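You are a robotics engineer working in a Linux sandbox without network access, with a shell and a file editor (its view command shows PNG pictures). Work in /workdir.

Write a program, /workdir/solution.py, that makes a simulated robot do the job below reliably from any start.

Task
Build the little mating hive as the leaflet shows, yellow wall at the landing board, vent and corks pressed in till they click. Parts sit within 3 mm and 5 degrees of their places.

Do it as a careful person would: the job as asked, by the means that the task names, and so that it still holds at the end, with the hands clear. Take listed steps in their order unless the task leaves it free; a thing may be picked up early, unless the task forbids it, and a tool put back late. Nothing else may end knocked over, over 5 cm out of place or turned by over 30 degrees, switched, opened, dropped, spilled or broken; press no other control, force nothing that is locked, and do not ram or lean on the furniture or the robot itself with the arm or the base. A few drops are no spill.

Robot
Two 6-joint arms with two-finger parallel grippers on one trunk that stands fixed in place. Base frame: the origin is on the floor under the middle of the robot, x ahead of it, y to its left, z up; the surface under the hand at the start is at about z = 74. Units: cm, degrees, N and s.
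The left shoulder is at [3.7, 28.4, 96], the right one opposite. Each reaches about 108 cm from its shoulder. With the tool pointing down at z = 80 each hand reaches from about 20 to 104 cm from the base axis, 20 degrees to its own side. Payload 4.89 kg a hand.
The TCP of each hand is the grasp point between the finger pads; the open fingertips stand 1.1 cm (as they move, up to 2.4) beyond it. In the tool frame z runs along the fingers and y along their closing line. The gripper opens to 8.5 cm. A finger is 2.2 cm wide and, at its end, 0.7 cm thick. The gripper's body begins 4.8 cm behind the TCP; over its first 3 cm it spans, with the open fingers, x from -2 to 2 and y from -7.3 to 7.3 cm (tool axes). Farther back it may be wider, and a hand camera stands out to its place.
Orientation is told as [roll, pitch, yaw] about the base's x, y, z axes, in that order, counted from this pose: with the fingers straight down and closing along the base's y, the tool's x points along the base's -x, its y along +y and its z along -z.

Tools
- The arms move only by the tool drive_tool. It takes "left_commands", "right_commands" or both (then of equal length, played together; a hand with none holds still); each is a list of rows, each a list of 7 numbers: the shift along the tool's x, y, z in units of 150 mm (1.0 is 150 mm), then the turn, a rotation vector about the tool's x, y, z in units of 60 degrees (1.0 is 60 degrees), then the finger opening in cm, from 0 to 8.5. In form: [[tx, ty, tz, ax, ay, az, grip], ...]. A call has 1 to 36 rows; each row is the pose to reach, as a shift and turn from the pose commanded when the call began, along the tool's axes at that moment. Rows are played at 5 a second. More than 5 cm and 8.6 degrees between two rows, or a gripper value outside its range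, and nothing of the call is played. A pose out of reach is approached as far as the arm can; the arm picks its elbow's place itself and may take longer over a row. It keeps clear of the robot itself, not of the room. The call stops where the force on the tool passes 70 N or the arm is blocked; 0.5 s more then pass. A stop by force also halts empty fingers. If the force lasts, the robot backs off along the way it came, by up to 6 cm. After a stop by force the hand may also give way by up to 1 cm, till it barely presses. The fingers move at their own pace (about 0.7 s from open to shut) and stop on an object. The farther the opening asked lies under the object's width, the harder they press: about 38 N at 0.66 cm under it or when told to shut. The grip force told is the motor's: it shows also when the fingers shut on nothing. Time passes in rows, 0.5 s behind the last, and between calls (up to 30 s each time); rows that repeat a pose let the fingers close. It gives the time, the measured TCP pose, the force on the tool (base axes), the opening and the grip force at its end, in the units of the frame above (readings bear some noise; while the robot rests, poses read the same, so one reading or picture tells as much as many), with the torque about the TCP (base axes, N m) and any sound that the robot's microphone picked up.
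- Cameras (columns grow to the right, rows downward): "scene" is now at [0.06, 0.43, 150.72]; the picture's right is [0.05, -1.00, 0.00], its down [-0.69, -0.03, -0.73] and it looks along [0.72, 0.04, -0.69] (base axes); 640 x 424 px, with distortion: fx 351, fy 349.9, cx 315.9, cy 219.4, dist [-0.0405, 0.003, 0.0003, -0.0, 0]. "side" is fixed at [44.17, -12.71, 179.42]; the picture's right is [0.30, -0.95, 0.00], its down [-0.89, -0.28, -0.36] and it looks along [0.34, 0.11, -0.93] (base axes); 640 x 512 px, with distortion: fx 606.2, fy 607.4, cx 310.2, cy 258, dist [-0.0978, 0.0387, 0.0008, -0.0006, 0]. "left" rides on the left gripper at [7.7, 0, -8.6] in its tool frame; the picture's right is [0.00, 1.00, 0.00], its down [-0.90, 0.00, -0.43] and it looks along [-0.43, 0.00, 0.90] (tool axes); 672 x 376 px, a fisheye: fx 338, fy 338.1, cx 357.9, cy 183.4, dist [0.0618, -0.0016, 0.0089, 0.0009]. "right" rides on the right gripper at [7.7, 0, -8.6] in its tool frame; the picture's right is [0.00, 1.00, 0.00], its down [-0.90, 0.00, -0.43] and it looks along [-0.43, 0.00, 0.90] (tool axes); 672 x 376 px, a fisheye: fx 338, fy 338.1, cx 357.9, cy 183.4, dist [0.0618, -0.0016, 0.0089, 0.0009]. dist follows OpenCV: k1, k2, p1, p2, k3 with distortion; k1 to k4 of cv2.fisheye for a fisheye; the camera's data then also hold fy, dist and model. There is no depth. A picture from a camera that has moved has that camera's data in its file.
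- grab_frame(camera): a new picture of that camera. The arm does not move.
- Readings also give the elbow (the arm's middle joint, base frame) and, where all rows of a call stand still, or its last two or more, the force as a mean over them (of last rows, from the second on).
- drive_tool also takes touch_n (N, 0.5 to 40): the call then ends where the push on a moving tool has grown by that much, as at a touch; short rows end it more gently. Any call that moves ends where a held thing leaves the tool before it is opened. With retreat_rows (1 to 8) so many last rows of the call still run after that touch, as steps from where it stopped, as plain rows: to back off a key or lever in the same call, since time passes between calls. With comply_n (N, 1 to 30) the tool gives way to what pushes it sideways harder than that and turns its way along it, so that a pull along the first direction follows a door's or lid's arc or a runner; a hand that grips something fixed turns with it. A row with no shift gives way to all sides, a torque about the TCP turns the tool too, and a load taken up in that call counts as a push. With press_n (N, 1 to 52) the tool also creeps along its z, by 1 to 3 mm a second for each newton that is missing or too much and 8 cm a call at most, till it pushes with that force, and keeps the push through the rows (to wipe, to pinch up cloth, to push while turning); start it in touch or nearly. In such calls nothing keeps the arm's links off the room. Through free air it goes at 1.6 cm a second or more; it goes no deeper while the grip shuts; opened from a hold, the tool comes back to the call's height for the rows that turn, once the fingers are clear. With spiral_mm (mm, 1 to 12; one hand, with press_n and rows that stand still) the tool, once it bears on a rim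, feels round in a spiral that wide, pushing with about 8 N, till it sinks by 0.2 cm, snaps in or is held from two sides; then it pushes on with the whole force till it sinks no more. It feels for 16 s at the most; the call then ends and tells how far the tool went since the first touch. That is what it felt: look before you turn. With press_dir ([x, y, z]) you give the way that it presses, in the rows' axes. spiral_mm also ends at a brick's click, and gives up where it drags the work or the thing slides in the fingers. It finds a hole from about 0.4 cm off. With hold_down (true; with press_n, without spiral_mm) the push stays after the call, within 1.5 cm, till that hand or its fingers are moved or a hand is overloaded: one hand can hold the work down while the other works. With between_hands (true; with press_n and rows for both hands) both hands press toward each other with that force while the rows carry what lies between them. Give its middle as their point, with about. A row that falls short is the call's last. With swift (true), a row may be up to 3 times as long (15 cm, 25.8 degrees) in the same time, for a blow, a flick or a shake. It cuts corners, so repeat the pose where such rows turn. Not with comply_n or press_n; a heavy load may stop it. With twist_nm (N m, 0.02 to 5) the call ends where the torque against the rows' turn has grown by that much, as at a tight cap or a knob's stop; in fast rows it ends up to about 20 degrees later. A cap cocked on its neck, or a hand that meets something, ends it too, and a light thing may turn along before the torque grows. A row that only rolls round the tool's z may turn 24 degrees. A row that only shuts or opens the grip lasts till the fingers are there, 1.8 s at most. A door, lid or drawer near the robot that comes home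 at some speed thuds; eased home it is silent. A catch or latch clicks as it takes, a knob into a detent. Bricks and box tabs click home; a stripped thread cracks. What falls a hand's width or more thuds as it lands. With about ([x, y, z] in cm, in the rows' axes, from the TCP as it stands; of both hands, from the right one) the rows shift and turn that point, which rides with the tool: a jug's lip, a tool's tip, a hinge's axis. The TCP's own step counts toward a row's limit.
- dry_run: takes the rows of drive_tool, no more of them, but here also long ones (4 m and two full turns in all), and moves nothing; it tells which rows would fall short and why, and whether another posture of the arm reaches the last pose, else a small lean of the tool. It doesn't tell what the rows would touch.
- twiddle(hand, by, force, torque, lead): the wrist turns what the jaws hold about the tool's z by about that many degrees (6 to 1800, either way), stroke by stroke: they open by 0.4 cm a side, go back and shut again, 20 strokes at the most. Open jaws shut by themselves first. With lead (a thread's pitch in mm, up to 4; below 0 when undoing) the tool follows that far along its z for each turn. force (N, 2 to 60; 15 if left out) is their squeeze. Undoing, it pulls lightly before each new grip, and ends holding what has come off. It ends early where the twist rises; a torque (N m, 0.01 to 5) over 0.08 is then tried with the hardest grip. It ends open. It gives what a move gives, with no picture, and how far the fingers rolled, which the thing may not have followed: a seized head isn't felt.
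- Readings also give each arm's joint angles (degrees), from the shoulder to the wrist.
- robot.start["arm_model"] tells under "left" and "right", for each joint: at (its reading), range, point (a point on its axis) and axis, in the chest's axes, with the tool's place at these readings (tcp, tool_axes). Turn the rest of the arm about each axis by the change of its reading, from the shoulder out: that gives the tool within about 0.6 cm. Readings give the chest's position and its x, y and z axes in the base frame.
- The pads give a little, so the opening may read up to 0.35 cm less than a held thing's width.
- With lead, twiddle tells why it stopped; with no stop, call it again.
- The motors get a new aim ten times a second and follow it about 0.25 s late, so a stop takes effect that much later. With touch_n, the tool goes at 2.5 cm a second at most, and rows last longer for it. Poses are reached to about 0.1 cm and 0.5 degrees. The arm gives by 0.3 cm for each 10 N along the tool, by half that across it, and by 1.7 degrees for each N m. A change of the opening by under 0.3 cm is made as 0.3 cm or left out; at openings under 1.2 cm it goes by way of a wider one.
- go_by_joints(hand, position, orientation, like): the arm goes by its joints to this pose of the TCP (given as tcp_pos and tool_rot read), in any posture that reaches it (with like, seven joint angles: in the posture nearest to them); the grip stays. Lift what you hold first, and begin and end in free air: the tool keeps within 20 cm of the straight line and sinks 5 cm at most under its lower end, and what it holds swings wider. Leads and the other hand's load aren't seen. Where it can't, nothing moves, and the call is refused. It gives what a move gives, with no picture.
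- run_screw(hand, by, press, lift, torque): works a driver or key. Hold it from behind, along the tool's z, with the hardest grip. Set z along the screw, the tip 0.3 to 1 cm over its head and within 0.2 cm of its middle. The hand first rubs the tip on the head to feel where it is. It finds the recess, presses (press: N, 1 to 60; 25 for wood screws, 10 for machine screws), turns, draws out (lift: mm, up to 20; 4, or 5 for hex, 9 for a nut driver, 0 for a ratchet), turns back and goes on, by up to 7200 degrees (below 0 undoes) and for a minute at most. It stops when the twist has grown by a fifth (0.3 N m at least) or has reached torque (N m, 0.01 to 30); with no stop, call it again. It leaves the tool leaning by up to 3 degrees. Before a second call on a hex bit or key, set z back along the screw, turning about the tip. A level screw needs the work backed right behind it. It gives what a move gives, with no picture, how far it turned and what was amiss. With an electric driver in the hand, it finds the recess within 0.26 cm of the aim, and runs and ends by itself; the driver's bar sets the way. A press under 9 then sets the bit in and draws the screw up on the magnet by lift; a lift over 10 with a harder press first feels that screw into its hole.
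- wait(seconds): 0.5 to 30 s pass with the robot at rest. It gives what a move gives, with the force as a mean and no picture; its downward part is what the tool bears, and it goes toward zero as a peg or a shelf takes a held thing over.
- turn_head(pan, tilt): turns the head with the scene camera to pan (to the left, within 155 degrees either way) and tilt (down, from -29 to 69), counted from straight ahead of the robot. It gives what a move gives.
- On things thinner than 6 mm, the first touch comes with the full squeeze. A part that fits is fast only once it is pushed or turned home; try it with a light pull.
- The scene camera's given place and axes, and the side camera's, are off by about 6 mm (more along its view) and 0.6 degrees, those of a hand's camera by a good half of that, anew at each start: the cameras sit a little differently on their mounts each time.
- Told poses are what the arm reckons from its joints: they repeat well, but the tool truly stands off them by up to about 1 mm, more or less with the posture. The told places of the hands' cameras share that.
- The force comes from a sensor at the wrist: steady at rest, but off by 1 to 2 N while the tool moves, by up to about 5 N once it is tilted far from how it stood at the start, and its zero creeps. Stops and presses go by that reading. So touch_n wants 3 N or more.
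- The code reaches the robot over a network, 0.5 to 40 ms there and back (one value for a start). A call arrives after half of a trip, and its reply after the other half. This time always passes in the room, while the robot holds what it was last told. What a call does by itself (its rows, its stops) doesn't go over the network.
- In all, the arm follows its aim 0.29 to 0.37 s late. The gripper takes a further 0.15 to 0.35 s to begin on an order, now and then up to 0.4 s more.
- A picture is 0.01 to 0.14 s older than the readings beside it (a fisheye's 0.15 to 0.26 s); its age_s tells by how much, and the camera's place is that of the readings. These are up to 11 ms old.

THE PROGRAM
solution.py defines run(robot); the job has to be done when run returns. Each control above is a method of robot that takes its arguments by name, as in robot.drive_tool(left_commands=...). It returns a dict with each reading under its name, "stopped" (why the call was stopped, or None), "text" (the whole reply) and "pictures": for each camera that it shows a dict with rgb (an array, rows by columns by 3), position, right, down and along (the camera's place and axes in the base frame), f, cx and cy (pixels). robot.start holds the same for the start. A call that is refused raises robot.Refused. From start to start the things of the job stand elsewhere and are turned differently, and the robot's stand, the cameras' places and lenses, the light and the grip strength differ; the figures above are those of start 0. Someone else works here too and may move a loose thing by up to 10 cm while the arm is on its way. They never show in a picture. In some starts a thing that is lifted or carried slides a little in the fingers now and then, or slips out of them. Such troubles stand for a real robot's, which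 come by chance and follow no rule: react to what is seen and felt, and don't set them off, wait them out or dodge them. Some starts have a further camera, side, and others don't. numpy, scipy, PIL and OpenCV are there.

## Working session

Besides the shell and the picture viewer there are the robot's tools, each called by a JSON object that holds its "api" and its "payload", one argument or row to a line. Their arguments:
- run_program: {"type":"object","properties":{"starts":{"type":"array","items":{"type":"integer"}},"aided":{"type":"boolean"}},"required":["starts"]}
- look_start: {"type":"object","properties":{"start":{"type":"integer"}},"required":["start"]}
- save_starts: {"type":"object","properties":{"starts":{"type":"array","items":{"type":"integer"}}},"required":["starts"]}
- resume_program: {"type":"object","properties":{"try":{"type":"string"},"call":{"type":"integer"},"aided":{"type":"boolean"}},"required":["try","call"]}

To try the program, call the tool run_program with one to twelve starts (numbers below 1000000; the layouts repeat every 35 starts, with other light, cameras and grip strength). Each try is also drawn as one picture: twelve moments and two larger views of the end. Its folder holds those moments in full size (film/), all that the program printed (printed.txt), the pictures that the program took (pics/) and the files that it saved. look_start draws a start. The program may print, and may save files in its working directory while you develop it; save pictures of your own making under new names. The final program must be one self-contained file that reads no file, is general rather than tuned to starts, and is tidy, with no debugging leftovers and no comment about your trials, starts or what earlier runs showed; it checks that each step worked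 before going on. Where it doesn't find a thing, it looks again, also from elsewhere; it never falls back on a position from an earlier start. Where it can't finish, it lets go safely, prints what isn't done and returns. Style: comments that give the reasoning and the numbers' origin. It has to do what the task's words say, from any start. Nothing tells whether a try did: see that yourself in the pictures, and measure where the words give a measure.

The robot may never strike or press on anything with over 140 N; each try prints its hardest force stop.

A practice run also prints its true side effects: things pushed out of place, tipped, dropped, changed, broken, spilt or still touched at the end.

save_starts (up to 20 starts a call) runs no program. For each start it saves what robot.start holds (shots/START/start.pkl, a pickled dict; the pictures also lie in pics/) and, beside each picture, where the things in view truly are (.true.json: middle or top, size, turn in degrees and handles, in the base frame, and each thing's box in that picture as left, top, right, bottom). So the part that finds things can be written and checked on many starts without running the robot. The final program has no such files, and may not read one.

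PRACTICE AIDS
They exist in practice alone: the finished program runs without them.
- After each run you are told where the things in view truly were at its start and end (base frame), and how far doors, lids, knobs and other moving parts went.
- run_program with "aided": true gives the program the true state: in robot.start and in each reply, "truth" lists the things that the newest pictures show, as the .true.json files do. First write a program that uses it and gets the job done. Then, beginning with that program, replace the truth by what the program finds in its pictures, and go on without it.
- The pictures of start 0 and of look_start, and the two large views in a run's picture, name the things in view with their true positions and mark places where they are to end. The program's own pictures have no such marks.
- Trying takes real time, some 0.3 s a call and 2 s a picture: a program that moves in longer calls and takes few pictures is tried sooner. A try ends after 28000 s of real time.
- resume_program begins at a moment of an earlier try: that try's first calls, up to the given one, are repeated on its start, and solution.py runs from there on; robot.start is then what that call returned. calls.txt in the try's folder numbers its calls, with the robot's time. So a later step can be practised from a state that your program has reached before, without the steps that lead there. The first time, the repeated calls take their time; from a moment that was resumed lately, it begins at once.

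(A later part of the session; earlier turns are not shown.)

```bash
cd /workdir && cat src/00_head.py src/10_geometry.py src/20_parts.py src/30_arm.py
```

```text
"""Builds the mating hive of the leaflet with two arms and their hand cameras.

Units are cm, degrees and N.  A pose is a 4 x 4 matrix.
"""
import copy
import functools
import itertools
import re

import cv2
import numpy as np
from scipy.linalg import block_diag
from scipy.spatial import KDTree
from scipy.spatial.transform import Rotation

TABLE = 74.0                                # height of the table top, as the task gives it


# ---------------------------------------------------------------- geometry

def frame(x=0., y=0., z=0., yaw=0., pitch=0., roll=0.):
    pose = np.eye(4)
    if yaw or pitch or roll:
        pose[:3, :3] = Rotation.from_euler('xyz', [roll, pitch, yaw], degrees=True).as_matrix()
    pose[:3, 3] = x, y, z
    return pose


def screw(motion):
    """The pose that a shift and a rotation vector (six numbers) stand for."""
    pose = np.eye(4)
    pose[:3, :3] = Rotation.from_rotvec(np.array(motion[3:], float), degrees=True).as_matrix()
    pose[:3, 3] = motion[:3]
    return pose


def screws(motions):
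    poses = np.tile(np.eye(4), (len(motions), 1, 1))
    poses[:, :3, :3], poses[:, :3, 3] = Rotation.from_rotvec(motions[:, 3:], degrees=True).as_matrix(), motions[:, :3]
    return poses


def between(first, second):
    """The shift and rotation vector that lead from one pose to another, in the first one's axes."""
    step = inverse(first) @ second
    return np.r_[step[:3, 3], Rotation.from_matrix(step[:3, :3]).as_rotvec(degrees=True)]


def inverse(pose):
    return np.linalg.inv(pose)


def carry(pose, points):
    return np.asarray(points, float) @ pose[:3, :3].T + pose[:3, 3]


def shifted(pose, shift):
    pose = pose.copy()
    pose[..., :3, 3] += shift
    return pose


def raised(pose, height):
    return shifted(pose, [0, 0, height])


def heading(pose):
    return np.degrees(np.arctan2(pose[..., 1, 0], pose[..., 0, 0]))


def lean_of(pose):
    return np.degrees(np.arctan2(norm(pose[:2, 2]), pose[2, 2]))


def turn_between(first, second):
    """By how much one pose is turned from another about the vertical."""
    swing = second @ inverse(first)
    return np.degrees(np.arctan2(swing[1, 0] - swing[0, 1], swing[0, 0] + swing[1, 1]))


def slid(pose, goal):
    """A pose that is slid and turned on its support, to come as near to a goal as it can."""
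    pose = frame(yaw=turn_between(pose, goal)) @ pose
    pose[:2, 3] = goal[:2, 3]
    return pose


def wrap(angle):
    return (angle + 180) % 360 - 180


def norm(vectors):
    return np.linalg.norm(vectors, axis=-1)


def unit(vectors):
    return vectors / np.maximum(norm(vectors), 1e-9)[..., None]


def dot(first, second):
    return np.sum(first * second, axis=-1)


def box(x0, x1, y0, y1, z0, z1):
    return [[min(x0, x1), min(y0, y1), z0], [max(x0, x1), max(y0, y1), z1]]


def mirrored(x0, x1, y0, y1, z0, z1, xs=(1, -1), ys=(1, -1)):
    return [box(a * x0, a * x1, b * y0, b * y1, z0, z1) for a in xs for b in ys]


def slab(half_x, half_y, z0, z1):
    return box(-half_x, half_x, -half_y, half_y, z0, z1)


def solids(pose, boxes):
    """Boxes of one body as rows of 15 numbers: middle, half sizes and axes, in the pose's parent frame."""
    boxes = np.asarray(boxes, float).reshape(-1, 2, 3)
    return np.hstack([carry(pose, boxes.mean(1)), (boxes[:, 1] - boxes[:, 0]) / 2,
                      np.tile(pose[:3, :3].T.ravel(), (len(boxes), 1))])


def moved(pose, rows):
    """Solids that are given in a pose's frame, in its parent frame."""
    return np.hstack([carry(pose, rows[:, :3]), rows[:, 3:6], (rows[:, 6:].reshape(-1, 3) @ pose[:3, :3].T).reshape(-1, 9)])


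def joined(groups):
    return np.vstack([np.zeros((0, 15)), *groups])


def clearance(first, second, enough=3.0):
    """The least room between two sets of solids (separating axes; below 0 where they overlap)."""
    def spans(rows):
        return np.einsum('ni,nij->nj', rows[:, 3:6], abs(rows[:, 6:].reshape(-1, 3, 3)))

    apart = abs(first[:, None, :3] - second[None, :, :3]) - spans(first)[:, None] - spans(second)[None]
    i, j = np.nonzero(apart.max(2) < enough)
    if not len(i):
        return enough
    a, b = first[i], second[j]
    axes_a, axes_b = a[:, 6:].reshape(-1, 3, 3), b[:, 6:].reshape(-1, 3, 3)
    crossed = np.cross(axes_a[:, :, None], axes_b[:, None]).reshape(-1, 9, 3)
    axes = np.concatenate([axes_a, axes_b, unit(crossed) * (norm(crossed) > 1e-3)[..., None]], 1)
    room = (abs(dot(axes, (a[:, :3] - b[:, :3])[:, None]))
            - dot(abs(axes @ axes_a.transpose(0, 2, 1)), a[:, None, 3:6])
            - dot(abs(axes @ axes_b.transpose(0, 2, 1)), b[:, None, 3:6]))
    room[norm(axes) < 0.5] = -np.inf
    return min(enough, room.max(1).min())


def depths(eye, ways, rows):
    """How far one gets from the eye along each way (unit vectors) before meeting one of the solids."""
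    nearest = np.full(len(ways), 1e4)
    middles = rows[:, :3] - eye
    # Only the ways that meet a solid's bounding ball need the exact test.
    tangents = dot(middles, middles) - dot(rows[:, 3:6], rows[:, 3:6])
    way, row = np.nonzero(ways @ middles.T > np.where(tangents > 0, np.sqrt(abs(tangents)), -np.inf))
    axes = rows[:, 6:].reshape(-1, 3, 3)
    middle, half = np.einsum('nij,nj->ni', axes, middles)[row], rows[row, 3:6]
    speed = np.einsum('nij,nj->ni', axes[row], ways[way]) + 1e-9
    one, other = (middle - half) / speed, (middle + half) / speed
    enter, leave = np.minimum(one, other).max(1), np.maximum(one, other).min(1)
    met = (enter < leave) & (leave > 0)
    np.minimum.at(nearest, way[met], enter[met])
    return nearest


def hidden(eye, points, rows):
    """Which points lie behind one of the solids, seen from the eye."""
    return depths(eye, unit(points - eye), rows) < norm(points - eye)


# ---------------------------------------------------------------- the parts
# All sizes were measured in the hand cameras' pictures.  A part's frame has its origin under
# the middle of its foot, x along its length and z up.  The floor's frame is the hive's: the
# landing board lies at -y and the feeder's rib at +x.

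DECK, RIM, POST_TOP = 1.6, 11.2, 13.8       # tops of the floor plate, the walls and the posts
FRAME_NOTCHES, EXCLUDER_NOTCH = (-8.2, -5.0, -1.8, 1.4), 3.8
ENTRANCE = -3.4                             # x of the entrance, the gate and the vent's hole


class Shape:
    """Boxes and upright discs (x, y, radius, bottom, top), with round holes (x, y, radius, top).

    Where the upright corners are rounded, each is given as the disc of which it is the outer quarter.
    The edges are sampled once: each sample has a place, a direction and the normals of the two
    faces that meet in it.
    """

    def __init__(self, boxes=(), discs=(), holes=(), rounded=(), spacing=0.3, least=1):
        self.boxes = np.array(list(boxes) + [box(x - r, x + r, y - r, y + r, z0, z1) for x, y, r, z0, z1 in discs])
        cores = [box(x - a * r, x + a * r, y - b * r, y + b * r, z0, z1) for x, y, r, z0, z1 in discs
                 for a, b in ((0.38, 0.92), (0.7, 0.7), (0.92, 0.38))]
        self.opaque = np.array(list(boxes) + cores)
        self.discs, self.holes, self.round = discs, holes, not boxes
        self.low, self.high = self.boxes[:, 0].min(0), self.boxes[:, 1].max(0)
        self.middle, self.radius = (self.low + self.high) / 2, norm(self.high - self.low) / 2
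        samples = []
        for corners, way, ends in itertools.product(np.array(boxes, float), range(2 if rounded else 3),
                                                    itertools.product((0, 1), (0, 1))):
            axes = np.eye(3)[[way, (way + 1) % 3, (way + 2) % 3]]
            start = dot(axes, corners[[0, *ends]]) @ axes
            length = (corners[1] - corners[0])[way]
            for along in np.linspace(0, length, 2 * max(least, int(length / spacing)) + 1)[1::2]:
                samples.append([start + along * axes[0], axes[0], axes[1] * (2 * ends[0] - 1), axes[2] * (2 * ends[1] - 1)])
        rings = [(x, y, r, z, 1, up) for x, y, r, z0, z1 in discs for z, up in ((z0, -1), (z1, 1))]
        for x, y, r, z, outward, up in rings + [(*hole, -1, 1) for hole in holes]:
            for angle in np.linspace(0, 2 * np.pi, 48, endpoint=False):
                spoke = np.array([np.cos(angle), np.sin(angle), 0])
                samples.append([[x, y, z] + r * spoke, [-spoke[1], spoke[0], 0], outward * spoke, [0, 0, up]])
        # A disc's side counts as 24 flat faces; the edge between two of them shows only as an outline.
        for (x, y, r, z0, z1), angle in itertools.product([*discs, *rounded], np.arange(7.5, 360, 15)):
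            spoke, one, other = (frame(yaw=angle + turn)[:3, 0] for turn in (0, -7.5, 7.5))
            if min(spoke[:2] * [x, y]) >= 0:
                samples += [[[x, y, z] + r * spoke, [0, 0, 1], one, other] for z in np.arange(z0 + 0.2, z1 - 0.15, 0.2)]
        samples = np.array(samples, float)
        place, _, one, other = samples.transpose(1, 0, 2)
        # Where a neighbouring box carries a face on, there is no edge to see.
        self.edges = samples[~np.any([self.contains(place + 0.06 * side)
                                      for side in (one - other, other - one, one + other)], 0)]

    def contains(self, points):
        points = points[..., None, :]
        inside = ((points >= self.opaque[:, 0]) & (points <= self.opaque[:, 1])).all(-1).any(-1)
        for x, y, r, z0, z1 in self.discs:
            inside |= (norm(points[..., 0, :2] - [x, y]) < r) & (points[..., 0, 2] >= z0) & (points[..., 0, 2] <= z1)
        for x, y, r, _ in self.holes:
            inside &= norm(points[..., 0, :2] - [x, y]) > r
        return inside

    def on_table(self, pose):
        """The pose at the height at which the shape touches the table.  The origin stands in for the floor's feet."""
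        return raised(pose, TABLE - min(pose[2, 3], carry(pose, self.edges[:, 0])[:, 2].min()))

    def look_alikes(self):
        """The turns about its middle that leave the shape's outline much the same."""
        size, middle = self.high - self.low, frame(*self.middle)
        if self.round:
            turns = [frame(yaw=yaw, pitch=pitch) for pitch in range(0, 181, 45) for yaw in range(0, 360, 30 if pitch % 180 else 360)]
        else:
            turns = [turn for turn in (screw([0, 0, 0, *vector]) for vector in Rotation.create_group('O').as_rotvec(degrees=True))
                     if abs(abs(turn[:3, :3]) @ size - size).max() < 0.7]
        return [middle @ turn @ inverse(middle) for turn in turns]

    def plus(self, other, pose):
        """This shape with another one built in, which stands square to it."""
        both = copy.copy(self)
        both.boxes = np.vstack([self.boxes, np.sort(carry(pose, other.boxes), 1)])
        both.opaque = np.vstack([self.opaque, np.sort(carry(pose, other.opaque), 1)])
        edges = other.edges @ pose[:3, :3].T
        edges[:, 0] += pose[:3, 3]
        both.edges = np.vstack([self.edges, edges])
        return both


def long_wall(front):
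    """A long wall with notches for the frames and the excluder; the front one has entrance and rails."""
    cuts = [x + side * 0.91 for x in FRAME_NOTCHES for side in (-1, 1)] + [EXCLUDER_NOTCH - 0.36, EXCLUDER_NOTCH + 0.36]
    teeth = [box(x0, x1, -0.5, 0.5, 8.7, 9.6) for x0, x1 in np.reshape([-9.85, *cuts, 9.85], (-1, 2))]
    if not front:
        return teeth + [slab(9.85, 0.5, 0, 8.7)]
    rails = mirrored(2.3, 3.2, -1.3, -1.0, 0, 4.0, ys=(1,)) + mirrored(2.8, 3.2, -1.0, -0.5, 0, 4.0, ys=(1,))
    return teeth + [slab(9.85, 0.5, 1.3, 8.7), box(-9.85, ENTRANCE - 2, -0.5, 0.5, 0, 1.3),
                    box(ENTRANCE + 2, 9.85, -0.5, 0.5, 0, 1.3), *np.add(rails, [ENTRANCE, 0, 0])]


SHAPES = {
    'floor': Shape([slab(11.6, 6.8, 0.4, DECK), box(-7.6, 0.8, -9.8, -6.8, 0.4, DECK), box(4.4, 4.83, -4, 4, DECK, 2.4),
                    *mirrored(9.95, 11.6, 5.15, 6.8, DECK, POST_TOP), *mirrored(9.35, 9.95, 6.25, 6.8, DECK, POST_TOP),
                    *mirrored(11.05, 11.6, 4.55, 5.15, DECK, POST_TOP), *mirrored(9.35, 9.95, 4.55, 5.15, DECK, POST_TOP)],
                   holes=[(ENTRANCE, 0, 1.52, DECK)]),
    'vent': Shape(discs=[(0, 0, 1.45, 0, 0.6), (0, 0, 2.0, 0.6, 0.9), (0, 0, 0.8, 0.9, 2.0)]),
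    'end wall': Shape([slab(5.05, 0.5, 0, 9.6)], least=10),
    'yellow wall': Shape(long_wall(True)),
    'white wall': Shape(long_wall(False)),
    'gate': Shape([box(-2.7, 2.7, -0.2, 0.2, 0.9, 5.6), *mirrored(1.2, 2.7, -0.2, 0.2, 0, 0.9, ys=(1,))], spacing=0.15),
    'feeder': Shape([*mirrored(-3.9, 3.9, 2.15, 2.4, 0, 8.8, xs=(1,)), *mirrored(4.15, 4.4, -1.9, 1.9, 0, 8.8, ys=(1,)),
                     slab(4.15, 0.5, 0.3, 9.4)], rounded=[(x, y, 0.5, 0, 8.8) for x in (-3.9, 3.9) for y in (-1.9, 1.9)]),
    'excluder': Shape([slab(5.1, 0.3, 0, 8.6), slab(6.2, 0.3, 8.6, 9.5)]),
    'frame': Shape([slab(6.2, 0.85, 7.5, 8.4), *mirrored(4.2, 4.9, -0.8, 0.8, 0, 7.5, ys=(1,)), slab(4.2, 0.2, 0, 7.5)]),
    'crown board': Shape([slab(9.25, 6.2, 0, 0.7), *mirrored(9.25, 11.0, -4.45, 4.45, 0, 0.7, ys=(1,)), slab(0.8, 4.5, 0.7, 2.2)],
                         holes=[(-5, 0, 1.2, 0.7), (5, 0, 1.2, 0.7)]),
    'cork': Shape(discs=[(0, 0, 1.15, 0, 0.6), (0, 0, 1.5, 0.6, 2.0)]),
    'roof': Shape([slab(12.45, 7.65, 0, 3.37), slab(12.55, 7.75, 3.37, 3.76), slab(3.9, 0.88, 3.76, 5.7)]),
}

# The racks that hold the parts which cannot stand alone.  Each begins with its plate, which lies on the table.
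RACKS = {
    'end wall': [slab(5.0, 2.0, -0.5, 0), *mirrored(0.7, 2.5, 0.6, 1.3, 0, 2.5)],
    **dict.fromkeys(('yellow wall', 'white wall'), [slab(9.3, 2.3, -0.5, 0), *mirrored(7.2, 9.1, 0.6, 1.3, 0, 2.5)]),
    'gate': [slab(3.7, 1.5, -0.4, 0), *mirrored(-3.7, 3.7, 0.25, 1.5, 0, 1.6, xs=(1,))],
    'excluder': [slab(6.6, 2.0, -0.7, -0.2), *mirrored(5.3, 6.6, -1.6, 1.6, -0.2, 8.6, ys=(1,)),
                 *mirrored(5.3, 6.6, 0.4, 1.6, 8.6, 9.4)],
    'frame': [slab(6.6, 1.8, -1.8, -1.3), *mirrored(5.3, 6.6, -1.8, 1.8, -1.3, 7.5, ys=(1,))],
}

# The leaflet's steps from 2 on: each part with its place in the hive.
STEPS = [('vent', frame(ENTRANCE, 0, DECK - 0.6)),
         ('end wall', frame(10.5, 0, DECK, 90)), ('end wall', frame(-10.5, 0, DECK, 90)),
         ('white wall', frame(0, 5.7, DECK)), ('yellow wall', frame(0, -5.7, DECK)),
         ('gate', frame(ENTRANCE, -6.45, DECK)), ('feeder', frame(7.4, 0, DECK, 90)),
         ('excluder', frame(EXCLUDER_NOTCH, 0, RIM - 9.5, 90)),
         *[('frame', frame(x, 0, RIM - 8.4, 90)) for x in FRAME_NOTCHES],
         ('crown board', frame(0, 0, RIM)), ('cork', frame(5, 0, RIM + 0.1)), ('cork', frame(-5, 0, RIM + 0.1)),
         ('roof', frame(0, 0, POST_TOP - 3.0))]

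# The heights of a part's foot at which it may catch on its way down: post tops, rim, rails, notches, rib, holes.
ENTRIES = {
    'vent': (DECK,), 'end wall': (POST_TOP,), 'white wall': (POST_TOP,), 'yellow wall': (POST_TOP,),
    'gate': (DECK + 4.0,), 'feeder': (POST_TOP, RIM, 2.4), 'excluder': (RIM, RIM - 8.6), 'frame': (RIM, RIM - 7.5),
    'crown board': (POST_TOP,), 'cork': (RIM + 0.7,), 'roof': (POST_TOP,),
}


class Part:
    """A part and where it is.  While an arm holds it, its pose is the one in that arm's tool frame."""

    def __init__(self, name, pose, shape=None, arm=None):
        self.name, self.pose, self.arm = name, pose, arm
        self.shape = shape or SHAPES[name]
        self.support = self.hits = 0.0      # the share and the number of its edge samples that the last fit found
        self.home = pose                    # where it stood before it was last taken
        self.grip, self.clicked, self.credit = None, False, 1.0

    def seen_from(self, view):
        return view.tools[self.arm] @ self.pose if self.arm else self.pose

    def solids(self):
        return solids(self.pose, self.shape.boxes)

    def middle(self):
        return carry(self.pose, self.shape.middle)

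    def fallen(self):
        return not self.arm and self.pose[2, 2] < 0.999

    def merit(self):
        """Ranks guesses at a pose: a high share of edges found counts for more, the more edges there were to find."""
        return self.credit * self.support * self.hits ** 0.5


# ---------------------------------------------------------------- arm and hand

DOWN = np.diag([-1., 1., -1., 1.])          # the tool's axes with roll, pitch and yaw at zero
EYE = np.array([7.7, 0., -8.6])             # the hand camera in the tool frame
SHOULDER = np.array([6., 42., 96.])         # where the left arm's first two axes cross (arm_model)
WRIST_TO_TCP, WRIST_LINK, WRIST_OFFSET = 24.2, 10.0, 12.7      # from arm_model
UPPER_ARM, FOREARM, STRETCH = 42.5, 39.2, 81.4                 # the elbow keeps a bend
BEND, TWIST = 266.0, 168.0                  # the first wrist joint ends at 273, the last one at 175


def tool(x, y, z, yaw=0., tilt=0.):
    """A tool pose.  A positive tilt points the fingers away from the camera's side."""
    return frame(x, y, z, yaw, -tilt) @ DOWN


def fingertip(gap):
    """How far the tips stand beyond the TCP: they swing on 5.9 cm links, from 2.4 shut to 1.1 open."""
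    return np.sqrt(5.9 ** 2 - (gap / 2 - 0.5) ** 2) - 3.47


def finger_boxes(gap):
    """Pads, finger backs and links in the tool frame, measured in pictures of the other hand."""
    inner, tip = gap / 2, fingertip(gap)
    both = dict(xs=(1,), ys=(1, -1))
    return (mirrored(-1.1, 1.1, inner, inner + 0.65, tip - 3.75, tip, **both)
            + mirrored(-0.8, 0.8, inner + 0.65, inner + 1.25, tip - 3.75, tip - 0.65, **both)
            + mirrored(-1.35, 1.35, inner + 0.1, inner + 3.0, tip - 5.5, tip - 3.5, **both))


def hand_boxes(gap):
    """The whole hand: fingers, linkage, palm, body, the plug on one side and the camera on the other."""
    return finger_boxes(gap) + [
        *mirrored(-1.9, 1.9, gap / 2, 6.0 + 0.15 * gap, -8.0, fingertip(gap) - 5.2, xs=(1,)),
        slab(2.0, 6.0 + 0.15 * gap, -10.0, -4.8), slab(3.8, 4.2, -24.0, -9.5),
        box(-5.6, -3.0, -2.0, 2.0, -12.0, -7.9), box(6.2, 9.9, -4.5, 4.5, -12.5, -8.0)]


def posture(side, poses):
    """Inverse kinematics as far as planning needs it, for one pose or many.

    Gives the distance that upper arm and forearm span, the angles of the last and the first wrist joint,
    the middle of the wrist and the horizontal axis that the shoulder, elbow and first wrist joint share.
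    """
    sign = 1 if side == 'left' else -1
    along = poses[..., :3, 2]
    wrist = poses[..., :3, 3] - WRIST_TO_TCP * along
    out = wrist - SHOULDER * [1, sign, 1]
    azimuth = np.arctan2(out[..., 1], out[..., 0]) + sign * np.arcsin(
        WRIST_OFFSET / np.maximum(norm(out[..., :2]), WRIST_OFFSET))
    axis = np.stack([-np.sin(azimuth), np.cos(azimuth), 0 * azimuth], -1)
    link = unit(np.cross(along, axis))
    span, forward, back = out - WRIST_LINK * link + sign * WRIST_OFFSET * axis, np.cross(axis, [0, 0, 1]), -poses[..., :3, 0]
    stretch = norm(span)
    twist = np.degrees(np.arctan2(dot(back, np.cross(link, along)), dot(back, link)))
    bend = np.degrees(np.arctan2(dot(span, forward), span[..., 2]) + np.arctan2(link[..., 2], dot(link, forward))
                      + np.arccos(np.clip((stretch ** 2 + FOREARM ** 2 - UPPER_ARM ** 2) / (2 * stretch * FOREARM), -1, 1)))
    return stretch, twist, bend, wrist - WRIST_LINK * link, sign * axis


def spare_reach(side, poses, passing=False):
    """By how many cm the arm could reach farther; below 0 where a pose is out of its range.

    The wrist joints come nearer to their ends only in passing, so that there is a way out of every pose.
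    """
    stretch, twist, bend, _, axis = posture(side, poses)
    # The wrist loses a degree of freedom where the tool points along the elbow's axis.
    wrist = np.min([TWIST - abs(twist), BEND - bend, 50 * (0.92 - abs(dot(axis, poses[..., :3, 2])))], 0)
    return np.minimum(STRETCH - stretch, wrist + [0, 5][passing])


def arm_solids(side, pose, gap):
    """The hand and the wrist's housings (12 cm thick), which come low when the tool tilts outward."""
    *_, wrist, axis = posture(side, pose)
    housing = frame(*wrist, yaw=np.degrees(np.arctan2(axis[1], axis[0])))
    return joined([solids(pose, hand_boxes(gap)), solids(housing, [box(-6, 18, -6, 6, -6, 6)])])


def blend(first, second, turn, count):
    """Poses along a straight line, turning about the vertical by the given angle on the way."""
    start, end = Rotation.from_matrix(first[:3, :3]), Rotation.from_matrix(second[:3, :3])
    rest = (start.inv() * Rotation.from_euler('z', -turn, degrees=True) * end).as_rotvec()
    share = np.linspace(0, 1, count + 1)[1:, None]
    poses = np.tile(np.eye(4), (count, 1, 1))
    poses[:, :3, :3] = (Rotation.from_euler('z', share * turn, degrees=True) * start
                        * Rotation.from_rotvec(share * rest)).as_matrix()
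    poses[:, :3, 3] = first[:3, 3] + share * (second[:3, 3] - first[:3, 3])
    return poses


def line(side, first, second, step=4.5):
    """Rows from one pose to another, turning the way round that the last joint allows."""
    def bearing(pose):
        _, twist, *_, axis = posture(side, pose)
        forward = np.degrees(np.arctan2(axis[1], axis[0])) - (90 if side == 'left' else -90)
        return wrap(forward) + twist

    turn = turn_between(first, second)
    turn += 360 * round((bearing(second) - bearing(first) - turn) / 360)
    lean = norm(between(frame(yaw=turn) @ first, second)[3:])
    count = max(norm(second[:3, 3] - first[:3, 3]) / step, np.hypot(turn, 1.5 * lean) / 7.5)
    return list(blend(first, second, turn, int(count) + 1))


class Trouble(Exception):
    """A step did not go as it should."""


FAULTS = Trouble, LookupError, ValueError, cv2.error        # a picture that shows nothing to fit is a trouble, too


class Arm:
    """One arm: keeps the pose it was told to take, as the rows of a call count from there."""

    def __init__(self, robot, side):
        self.robot, self.side = robot, side
        self.holding = 0.0                  # the width of what the fingers hold
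        self.heard = set()
        self.note(robot.start)
        self.aim = self.pose
        self.opening = min(8.5, self.gap)
        self.mount = np.zeros(6)            # how the camera sits off its told place
        self.cast = None                    # the table's hue in this camera

    def note(self, reply):
        roll, pitch, yaw = reply[self.side + '_tool_rot']
        self.pose = frame(*reply[self.side + '_tcp_pos'], yaw, pitch, roll) @ DOWN
        self.force = np.array(reply.get(self.side + '_mean force', reply[self.side + '_contact_force']), float)
        self.torque = np.array(reply[self.side + '_wrist_torque'], float)
        self.gap = reply[self.side + '_finger_gap']
        self.stopped = reply['stopped']
        self.heard.update(re.findall(r'\w+', ' '.join(re.findall(r'heard: (.*)', reply['text']))))

    def play(self, poses, opening=None, **options):
        """Runs through the poses.  True if nothing stopped the arm on the way."""
        if opening is not None:
            self.opening = float(np.clip(opening, 0, 8.5))
        while poses:
            rows = []
            for pose in poses[:36]:
                rows.append(between(self.aim, pose))
                if norm(rows[-1][3:]) > 130:                    # a rotation vector wraps at 180
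                    break
            commands = [[*map(float, row[:3] / 15), *map(float, row[3:] / 60), self.opening] for row in rows]
            try:
                self.note(self.robot.drive_tool(**{self.side + '_commands': commands}, **options))
            except self.robot.Refused as refusal:
                raise Trouble('a move of the %s arm was refused: %s' % (self.side, refusal)) from refusal
            ended = self.stopped or 'press_n' in options
            self.aim, poses = (self.pose, []) if ended else (poses[len(rows) - 1], poses[len(rows):])
            if self.holding and (self.gap < self.holding - 0.35 or 'left the tool' in (self.stopped or '')):
                self.holding = 0.0
                raise Trouble('the part slipped out of the %s hand' % self.side)
        return not self.stopped

    def move(self, pose, opening=None, step=4.5, rest=1, **options):
        return self.play(line(self.side, self.aim, pose, step) + [pose] * rest, opening, **options)

    def recount(self):
        """In free air the arm stands within 0.1 cm and 0.5 degrees of its aim.  If not, a stop or a press has shifted the aim."""
        error = between(self.aim, self.pose)
        lost = norm(error[:3]) > 0.13 or norm(error[3:]) > 0.6
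        if lost:
            self.aim = self.pose
        return lost

    def sweep(self, poses, opening=None):
        """A move through free air, which nothing should stop.  It ends at rest, so that a picture can follow."""
        goal = poses[-1]
        for _ in range(3):
            if not self.play(poses + [goal] * 4, opening):
                break
            self.recount()
            if norm(between(goal, self.aim)[:3]) < 0.7:
                return
            poses = line(self.side, self.aim, goal, 2.0)
        raise Trouble('the %s arm did not arrive: %s' % (self.side, self.stopped))

    def rise(self, height):
        self.sweep(line(self.side, self.aim, raised(self.aim, height), 2.0))

    def line_up(self, pose):
        """A short, exact move in free air."""
        for _ in range(2):
            if not self.move(pose, step=2.0, rest=2) or not self.recount():
                break

    def grasp(self, width):
        """Shuts the fingers.  True if they stop at that width; the pads give by up to 0.35 cm."""
        self.play([self.aim], 0)
        self.holding = self.gap if -0.4 < self.gap - width < 0.25 else 0.0
        return self.holding > 0

    def release(self, opening):
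        self.holding = 0.0
        self.play([self.aim], opening)
```

View /workdir/runs/026_start152/film.png

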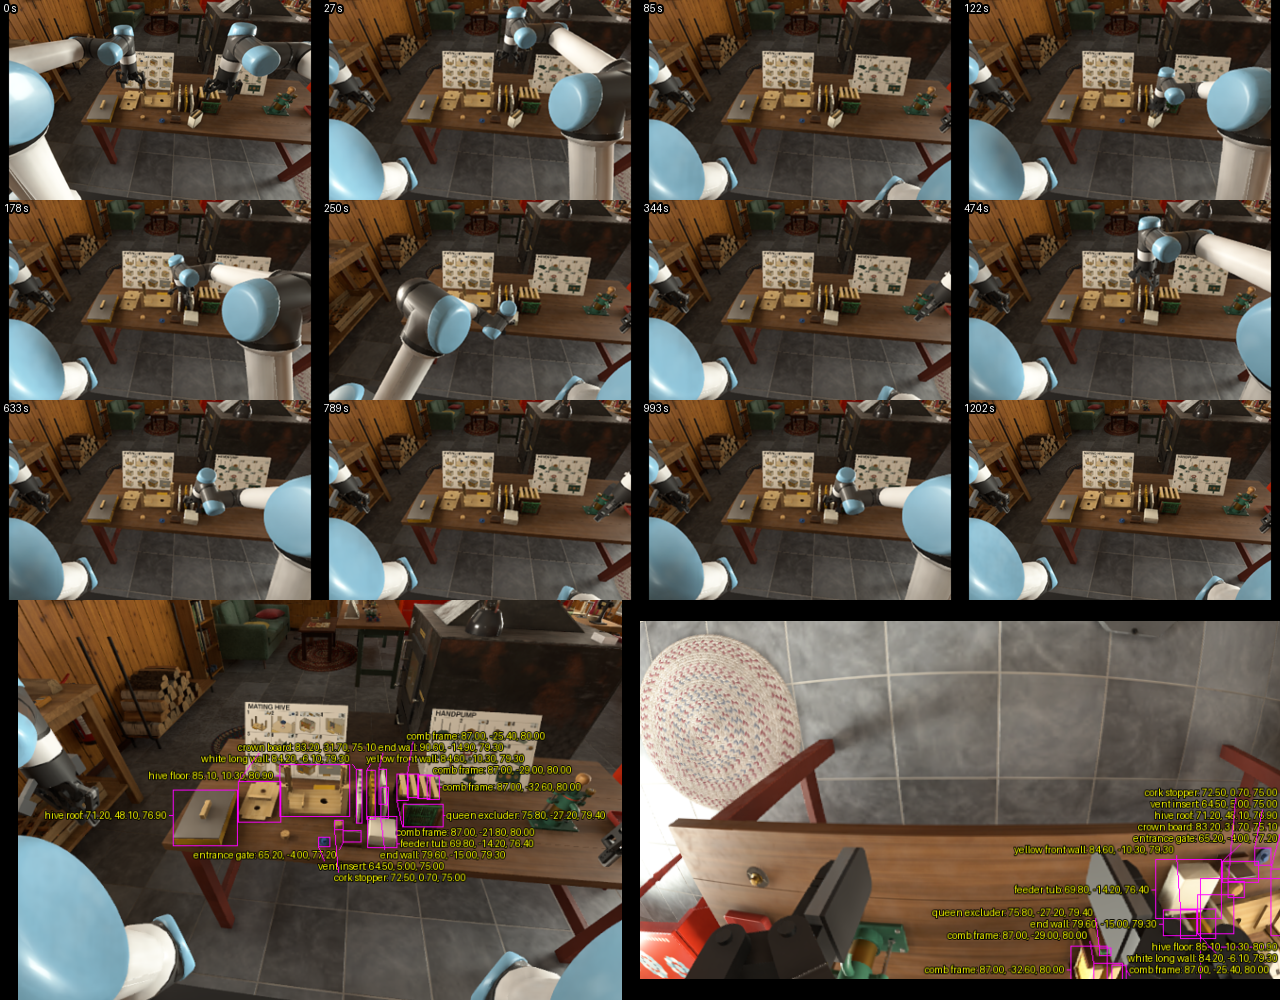

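```bash
cd /workdir && cat src/50_finding.py src/55_space.py
```

```text
# ---------------------------------------------------------------- finding things

def pads(arm, gap):
    """The open pads as a part: those of their edges that stand out clearly in the arm's own camera."""
    inner, tip = gap / 2 - 0.045, fingertip(gap) + 0.055
    shape = Shape(mirrored(-1.1, 1.1, inner, inner + 0.69, tip - 3.85, tip, xs=(1,)), spacing=0.15)
    (x, y, z), way = shape.edges[:, 0].T, abs(shape.edges[:, 1]).argmax(1)
    inside = abs(y) < inner + 0.1
    shape.edges = shape.edges[(way == 2) & (z < tip - 0.45) & ((x < 0) == inside)
                              | (way == 0) & (abs(x) < 0.6) & (z > tip - 0.1) & inside
                              | (way == 1) & (x > 0) & (z < tip - 1) & ~inside]
    return Part('pads', np.eye(4), shape, arm)


def slants(image, blur):
    """The direction of the colour change at each pixel as cosine and sine of twice its angle.

    Their length levels off at 1 for clear edges, so that no single strong edge outweighs the rest.
    """
    across, down = (cv2.Sobel(image, cv2.CV_32F, *order, scale=1 / 8) for order in ((1, 0), (0, 1)))
    parts = cv2.GaussianBlur(np.dstack([dot(across, across) - dot(down, down), 2 * dot(across, down)]), (0, 0), blur)
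    return parts / (norm(parts) + 100)[..., None]


def contrasts(view, directions, poses, edges):
    """For each pose of a body, at how many of its edge samples the colour changes right across the edge."""
    relative = inverse(view.camera()) @ poses
    place = edges[:, 0] @ relative[:, :3, :3].transpose(0, 2, 1) + relative[:, None, :3, 3]
    pixel = view.pixels(place)
    tangent = unit(view.pixels(place + 0.01 * edges[:, 1] @ relative[:, :3, :3].transpose(0, 2, 1)) - pixel)
    seen = sample(directions, pixel)
    return -np.sum(seen[..., 0] * (tangent[..., 0] ** 2 - tangent[..., 1] ** 2) + seen[..., 1] * 2 * tangent.prod(-1), 1)


def locate(views, part, spread, scenery, tries=4000):
    """Like fit, for one part that may be farther off than its edges lie apart: tries many poses first."""
    poses = screws(np.random.default_rng(0).uniform(-1, 1, (max(1, tries), 6)) @ spread.T)
    scores = np.zeros(len(poses))
    for view in views:
        edges, _ = visible_edges(view, part, scenery(view, part))
        if len(edges):
            stride = 1 + len(edges) * len(views) // 200
            scores += stride * contrasts(view, slants(view.image, 1.5), part.seen_from(view) @ poses, edges[::stride])
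    start, results = part.pose, []
    for pose in [np.eye(4), *poses[np.argsort(-scores)[:min(4, tries)]]]:
        part.pose = start @ pose
        fit(views, {part: spread}, scenery, means=[start])
        results.append((part.support, part.hits, part.pose))
    part.support, part.hits, part.pose = max(results, key=lambda result: result[0] * result[1])


def find_mount(arm, views):
    """Finds how the camera sits on its mount from where its own fingers show.

    The fingers stand still in all pictures, so the mean picture shows them against a blur.
    """
    fingers, steps = pads(arm, views[0].gap), np.arange(-1.1, 1.11, 0.1)
    shifts = np.array(list(itertools.product(steps, repeat=3)))
    poses = shifted(np.tile(views[0].tools[arm], (len(shifts), 1, 1)), -shifts @ views[0].told[:3, :3].T)
    arm.mount = np.zeros(6)
    scores = contrasts(views[0], slants(np.mean([view.image for view in views], 0), 1.0), poses, fingers.shape.edges)
    # A pad has several parallel edges, so the fit starts from a number of good shifts that lie apart.
    results = []
    for _ in range(10):
        start = shifts[scores.argmax()]
        scores[norm(shifts - start) < 0.25] = -np.inf
        arm.mount = np.r_[start, 0, 0, 0]
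        fit(views, {fingers: EXACT}, lambda view, part: joined([]), [arm], reaches=(3, 2, 1.5, 1.5))
        results.append((fingers.support, arm.mount))
    fingers.support, arm.mount = max(results, key=lambda result: result[0])
    return fingers


# Ranges of log(red / green) and log(green / blue), both counted from the table's, and of brightness.
COLOURS = {
    'table': ((-0.08, 0.2), (-0.1, 0.2), (40, 145)), 'pale': ((-0.5, -0.07), (-0.5, 0.1), (110, 255)),
    'yellow': ((-0.45, 0.05), (0.18, 2.0), (90, 255)), 'green': ((-1.3, -0.5), (-0.25, 0.4), (30, 255)),
    'blue': ((-1.2, -0.35), (-1.2, -0.5), (30, 255)),
}
PAINT = {'yellow wall': 'yellow', 'excluder': 'green', 'vent': 'blue'}      # all other parts are pale on top
CELL = 0.3                                  # a chart's cell


def hues(image):
    return -np.diff(np.log(image + 8), axis=-1)


def find_cast(views):
    """The table's hue in a camera: it is the brown that fills most of a picture from above."""
    pixels = np.vstack([view.image[::4, ::4].reshape(-1, 3) for view in views])
    brown = ((hues(pixels) > 0.15) & (hues(pixels) < 0.7)).all(1) & (pixels.mean(1) < 140)
    return np.median(hues(pixels[brown]), 0)


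def likeness(image, colour, cast):
    """1 where a pixel has the colour, fading to 0 just outside its ranges."""
    values = *np.moveaxis(hues(image) - cast, -1, 0), image.mean(-1)
    beyond = [np.maximum(low - value, value - high) / soft
              for value, (low, high), soft in zip(values, COLOURS[colour], (0.06, 0.15, 30))]
    return np.clip(1 - np.max(beyond, 0), 0, 1)


class Chart:
    """What some views show on level planes.  What truly lies in a plane shows alike in all of them."""

    def __init__(self, views, low, high, covers):
        self.views = views
        self.cells = np.stack(np.meshgrid(*(np.arange(a, b, CELL) for a, b in zip(low, high))), -1)
        self.depth_maps = [view.depth_map(covers(view)) for view in views]
        self.layers = {}

    def projections(self, height):
        """Each view's picture laid onto the plane, with a weight that prefers near, steep views."""
        points = np.dstack([self.cells, np.full(self.cells.shape[:2], height)])
        for view, depth_map in zip(self.views, self.depth_maps):
            pixels, sight = view.project(points), view.camera()[:3, 3] - points
            clear = view.inside(pixels) & (sample(depth_map, pixels, cv2.INTER_NEAREST) > norm(sight) - 0.4)
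            weight = clear * np.clip(unit(sight)[..., 2] * 25 / norm(sight), 0, 1) ** 2
            yield view, sample(cv2.GaussianBlur(view.image, (0, 0), 0.8), pixels), weight.astype(np.float32)

    def layer(self, height, colour):
        """Edge directions (two channels) and the colour's likeness in one plane."""
        key = round(height, 1), colour
        if key not in self.layers:
            total, weights = 0, 0.02
            for view, image, weight in self.projections(height):
                total = total + np.dstack([slants(image, 0.6), likeness(image, colour, view.arm.cast)]) * weight[..., None]
                weights = weights + weight
            self.layers[key] = np.ascontiguousarray(np.moveaxis(total, -1, 0) / weights, np.float32)
        return self.layers[key]

    def candidates(self, shape, colour, rest):
        """Scores and poses at which a shape's upper faces fit, best first.  rest is its pose at x = y = yaw = 0."""
        place = carry(rest, shape.edges[:, 0])
        along, one, other = (shape.edges[:, k] @ rest[:3, :3].T for k in (1, 2, 3))
        upper = np.nonzero((np.maximum(one[:, 2], other[:, 2]) > 0.9)
                           & ~hidden(np.array([0, 0, 1e3]), place + 0.07 * (one + other), solids(rest, shape.opaque)))[0]
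        upper = upper[np.unique(np.linspace(0, len(upper) - 1, 70).astype(int))]
        place, along, outward = place[upper], along[upper], (one + other)[upper]
        radius, place[:, 2] = norm(place[:, :2]).max(), place[:, 2].round(1)
        border = int((radius + 2) / CELL) + 2
        layers = {z: np.pad(self.layer(z, tint), ((0, 0), (border, border), (border, border)))
                  for z, tint in [(z, colour) for z in np.unique(place[:, 2])] + [(TABLE, 'table')]}
        rows, columns = self.cells.shape[:2]

        def window(point, channel):
            column, row = np.round(point[:2] / CELL).astype(int) + border
            return layers[point[2].round(1)][channel, row:row + rows, column:column + columns]

        # Much looks like a small part; the true one has the table round it.
        ring = [carry(frame(z=TABLE, yaw=angle), [radius + 1.5, 0, 0]) for angle in range(0, 360, 20)]
        apart = 0.3 + 0.7 * np.mean([window(point, 2) for point in ring], 0) if radius < 4 else 1
        found = []
        # Neighbouring yaws move the part's far end by two cells; a round part needs one yaw.
        yaws = 1 if shape.round and rest[2, 2] > 0.9 else max(72, int(np.pi * radius / CELL))
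        for yaw in np.linspace(0, 360, yaws, endpoint=False):
            turn = frame(yaw=yaw)
            edge, tint = np.zeros((2, rows, columns), np.float32)
            for point, way, out in zip(carry(turn, place), carry(turn, along), carry(turn, outward)):
                cv2.scaleAdd(window(point, 0), way[1] ** 2 - way[0] ** 2, edge, edge)
                cv2.scaleAdd(window(point, 1), -2 * way[0] * way[1], edge, edge)
                tint += window(point - out * [0.25, 0.25, 0], 2)
            score = apart * edge * tint / len(place) ** 2
            peaks = np.argwhere((score == cv2.dilate(score, np.ones((5, 5)))) & (score > 0.4 * score.max()) & (score > 0.03))
            found += [(score[row, column], *self.cells[row, column], yaw) for row, column in peaks]
        tried = []
        for score, x, y, yaw in sorted(found, reverse=True)[:3000]:
            if all(np.hypot(x - a, y - b) > 1.5 or abs(wrap(yaw - c)) > 25 for a, b, c in tried):
                tried.append((x, y, yaw))
                yield score, frame(x, y, 0, yaw) @ rest


def products(first, second):
    """The six numbers of the symmetric product of two vectors, scaled so that dot products of them are true."""
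    return (first[..., [0, 1, 2, 0, 0, 1]] * second[..., [0, 1, 2, 1, 2, 2]]
            + second[..., [0, 1, 2, 0, 0, 1]] * first[..., [0, 1, 2, 1, 2, 2]]) * np.float32([0.5] * 3 + [0.5 ** 0.5] * 3)


def along_line(points, ways):
    """Frames at some points whose x axes run along the given ways."""
    side = unit(np.cross(ways, [0.36, 0.48, 0.8]))
    poses = np.tile(np.eye(4), (len(points), 1, 1))
    poses[:, :3] = np.stack([ways, side, np.cross(ways, side), points], -1)
    return poses


class Space:
    """The edges that some views show in a block of space over the table.

    An edge through a point has to run along the picture's edge in every view.  So each cell sums a quadratic
    form over the views, which tells for any direction how well an edge that runs that way would fit.
    """

    def __init__(self, bench, views, low, high, colour):
        # The tallest that a fallen part gets is a frame standing on the hive.
        self.low = np.array([*low, TABLE + 0.1])
        cells = np.stack(np.meshgrid(*(np.arange(a, b, CELL, dtype=np.float32) for a, b in zip(self.low, [*high, TABLE + 21])),
                                     indexing='ij'), -1)
        points = cells.reshape(len(cells), -1, 3)
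        known, middle = bench.standing(core=True), [*(low + high) / 2, TABLE]
        total, weights = np.zeros((*points.shape[:2], 7), np.float32), 0.8
        for view in views:
            rays = view.rays(np.dstack(np.indices(view.image.shape[:2])[::-1]))
            right, down = unit(np.gradient(rays, axis=1)), unit(np.gradient(rays, axis=0))
            # The blur keeps an edge from falling between the cells.
            slant = slants(view.image, max(0.8, 0.35 * CELL * view.picture['f'] / norm(middle - view.camera()[:3, 3])))
            forms = -slant[..., :1] * (products(right, right) - products(down, down)) - 2 * slant[..., 1:] * products(right, down)
            pixels, distance = view.project(points), norm(points - view.camera()[:3, 3])
            depth = sample(view.depth_map(joined([bench.covers(view), known])), pixels, cv2.INTER_NEAREST)
            weight = np.float32(view.inside(pixels) & (depth > distance - 0.6))
            layers = np.dstack([forms, likeness(view.image, colour, view.arm.cast)]).astype(np.float32)
            total += np.dstack([sample(layers[..., :4], pixels), sample(layers[..., 4:], pixels)]) * weight[..., None]
            weights = weights + weight
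        self.field = (total / weights[..., None]).reshape(*cells.shape[:3], 7)
        self.field[[0, -1]] = self.field[:, [0, -1]] = self.field[:, :, [0, -1]] = 0
        for row in joined([known, bench.foreign]):
            half = row[3:6] @ abs(row[6:].reshape(3, 3)) + CELL
            block = tuple(slice(a, b) for a, b in zip(self.index(row[:3] - half), np.add(self.index(row[:3] + half), 1)))
            self.field[block][(abs((cells[block] - row[:3]) @ row[6:].reshape(3, 3).T) < row[3:6] + 0.2).all(-1)] = 0

    def index(self, points):
        cells = np.clip(((points - self.low) / CELL).round().astype(int), 0, np.array(self.field.shape[:3]) - 1)
        return tuple(np.moveaxis(cells, -1, 0))

    def scores(self, poses, edges):
        """How well a body's edge samples fit, for each of its poses."""
        turned = poses[:, :3, :3].transpose(0, 2, 1).astype(np.float32)
        ways = edges[:, 1].astype(np.float32) @ turned
        found = self.field[self.index(edges[:, 0] @ turned + poses[:, None, :3, 3])]
        return np.mean(dot(found[..., :6], products(ways, ways)) * (0.3 + found[..., 6]), 1)

    def lines(self, count):
        """Frames that lie along the clearest straight edges."""
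        strength = norm(self.field[..., :6]) * (0.3 + self.field[..., 6])
        best = np.unravel_index(np.argpartition(-strength.ravel(), 20000)[:20000], strength.shape)
        forms = (self.field[best][:, :6] / ([1] * 3 + [2 ** 0.5] * 3))[:, [[0, 3, 4], [3, 1, 5], [4, 5, 2]]]
        lines = along_line(self.low + CELL * np.transpose(best), np.linalg.eigh(forms)[1][..., 2])
        scores = self.scores(lines, np.array([[[x, 0, 0], [1, 0, 0]] for x in np.linspace(-0.9, 0.9, 7)]))
        for _ in range(count):
            line = lines[scores.argmax()]
            offsets = carry(inverse(line), lines[:, :3, 3])
            scores[(norm(offsets[:, 1:]) < 0.6) & (abs(offsets[:, 0]) < 6)] = -1
            yield line

    def candidates(self, shape):
        """Poses at which a shape fits, best first: each of its edges is laid along each line and rolled about it."""
        random = np.random.default_rng(0)
        sharp = shape.edges[dot(shape.edges[:, 2], shape.edges[:, 3]) < 0.5]
        few, many = (random.permutation(sharp)[:count] for count in (50, 150))
        anchors = inverse(along_line(many[:, 0], many[:, 1] * random.choice([-1, 1], (len(many), 1))))
        layings = (screws(np.outer(np.arange(0, 360, 4), np.eye(6)[3]))[:, None] @ anchors).reshape(-1, 4, 4)
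        middle, found = frame(*shape.middle), []
        for line in self.lines(40):
            poses = line @ layings
            poses = poses[np.argsort(-self.scores(poses, few))[:12]]
            for step in (0.8, 0.6, 0.4, 0.25, 0.15):
                nudges = screws(random.normal(size=(80, 6)) * step * ([0.6] * 3 + [40 / shape.radius] * 3) * (random.random((80, 6)) < 0.5))
                tries = np.concatenate([poses[:, None], poses[:, None] @ middle @ nudges @ inverse(middle)], 1)
                scores = self.scores(tries.reshape(-1, 4, 4), many).reshape(len(poses), -1)
                poses = tries[np.arange(len(poses)), scores.argmax(1)]
            found += zip(scores.max(1), poses)
        tried = []
        for _, pose in sorted(found, key=lambda candidate: -candidate[0]):
            # Poses count as the same if they agree in the middle and in the way that the thinnest side faces.
            place, facing = carry(pose, shape.middle), pose[:3, (shape.high - shape.low).argmin()]
            if all(norm(place - other) > 1 or abs(facing @ way) < 0.95 for other, way in tried):
                tried.append((place, facing))
                yield pose
```

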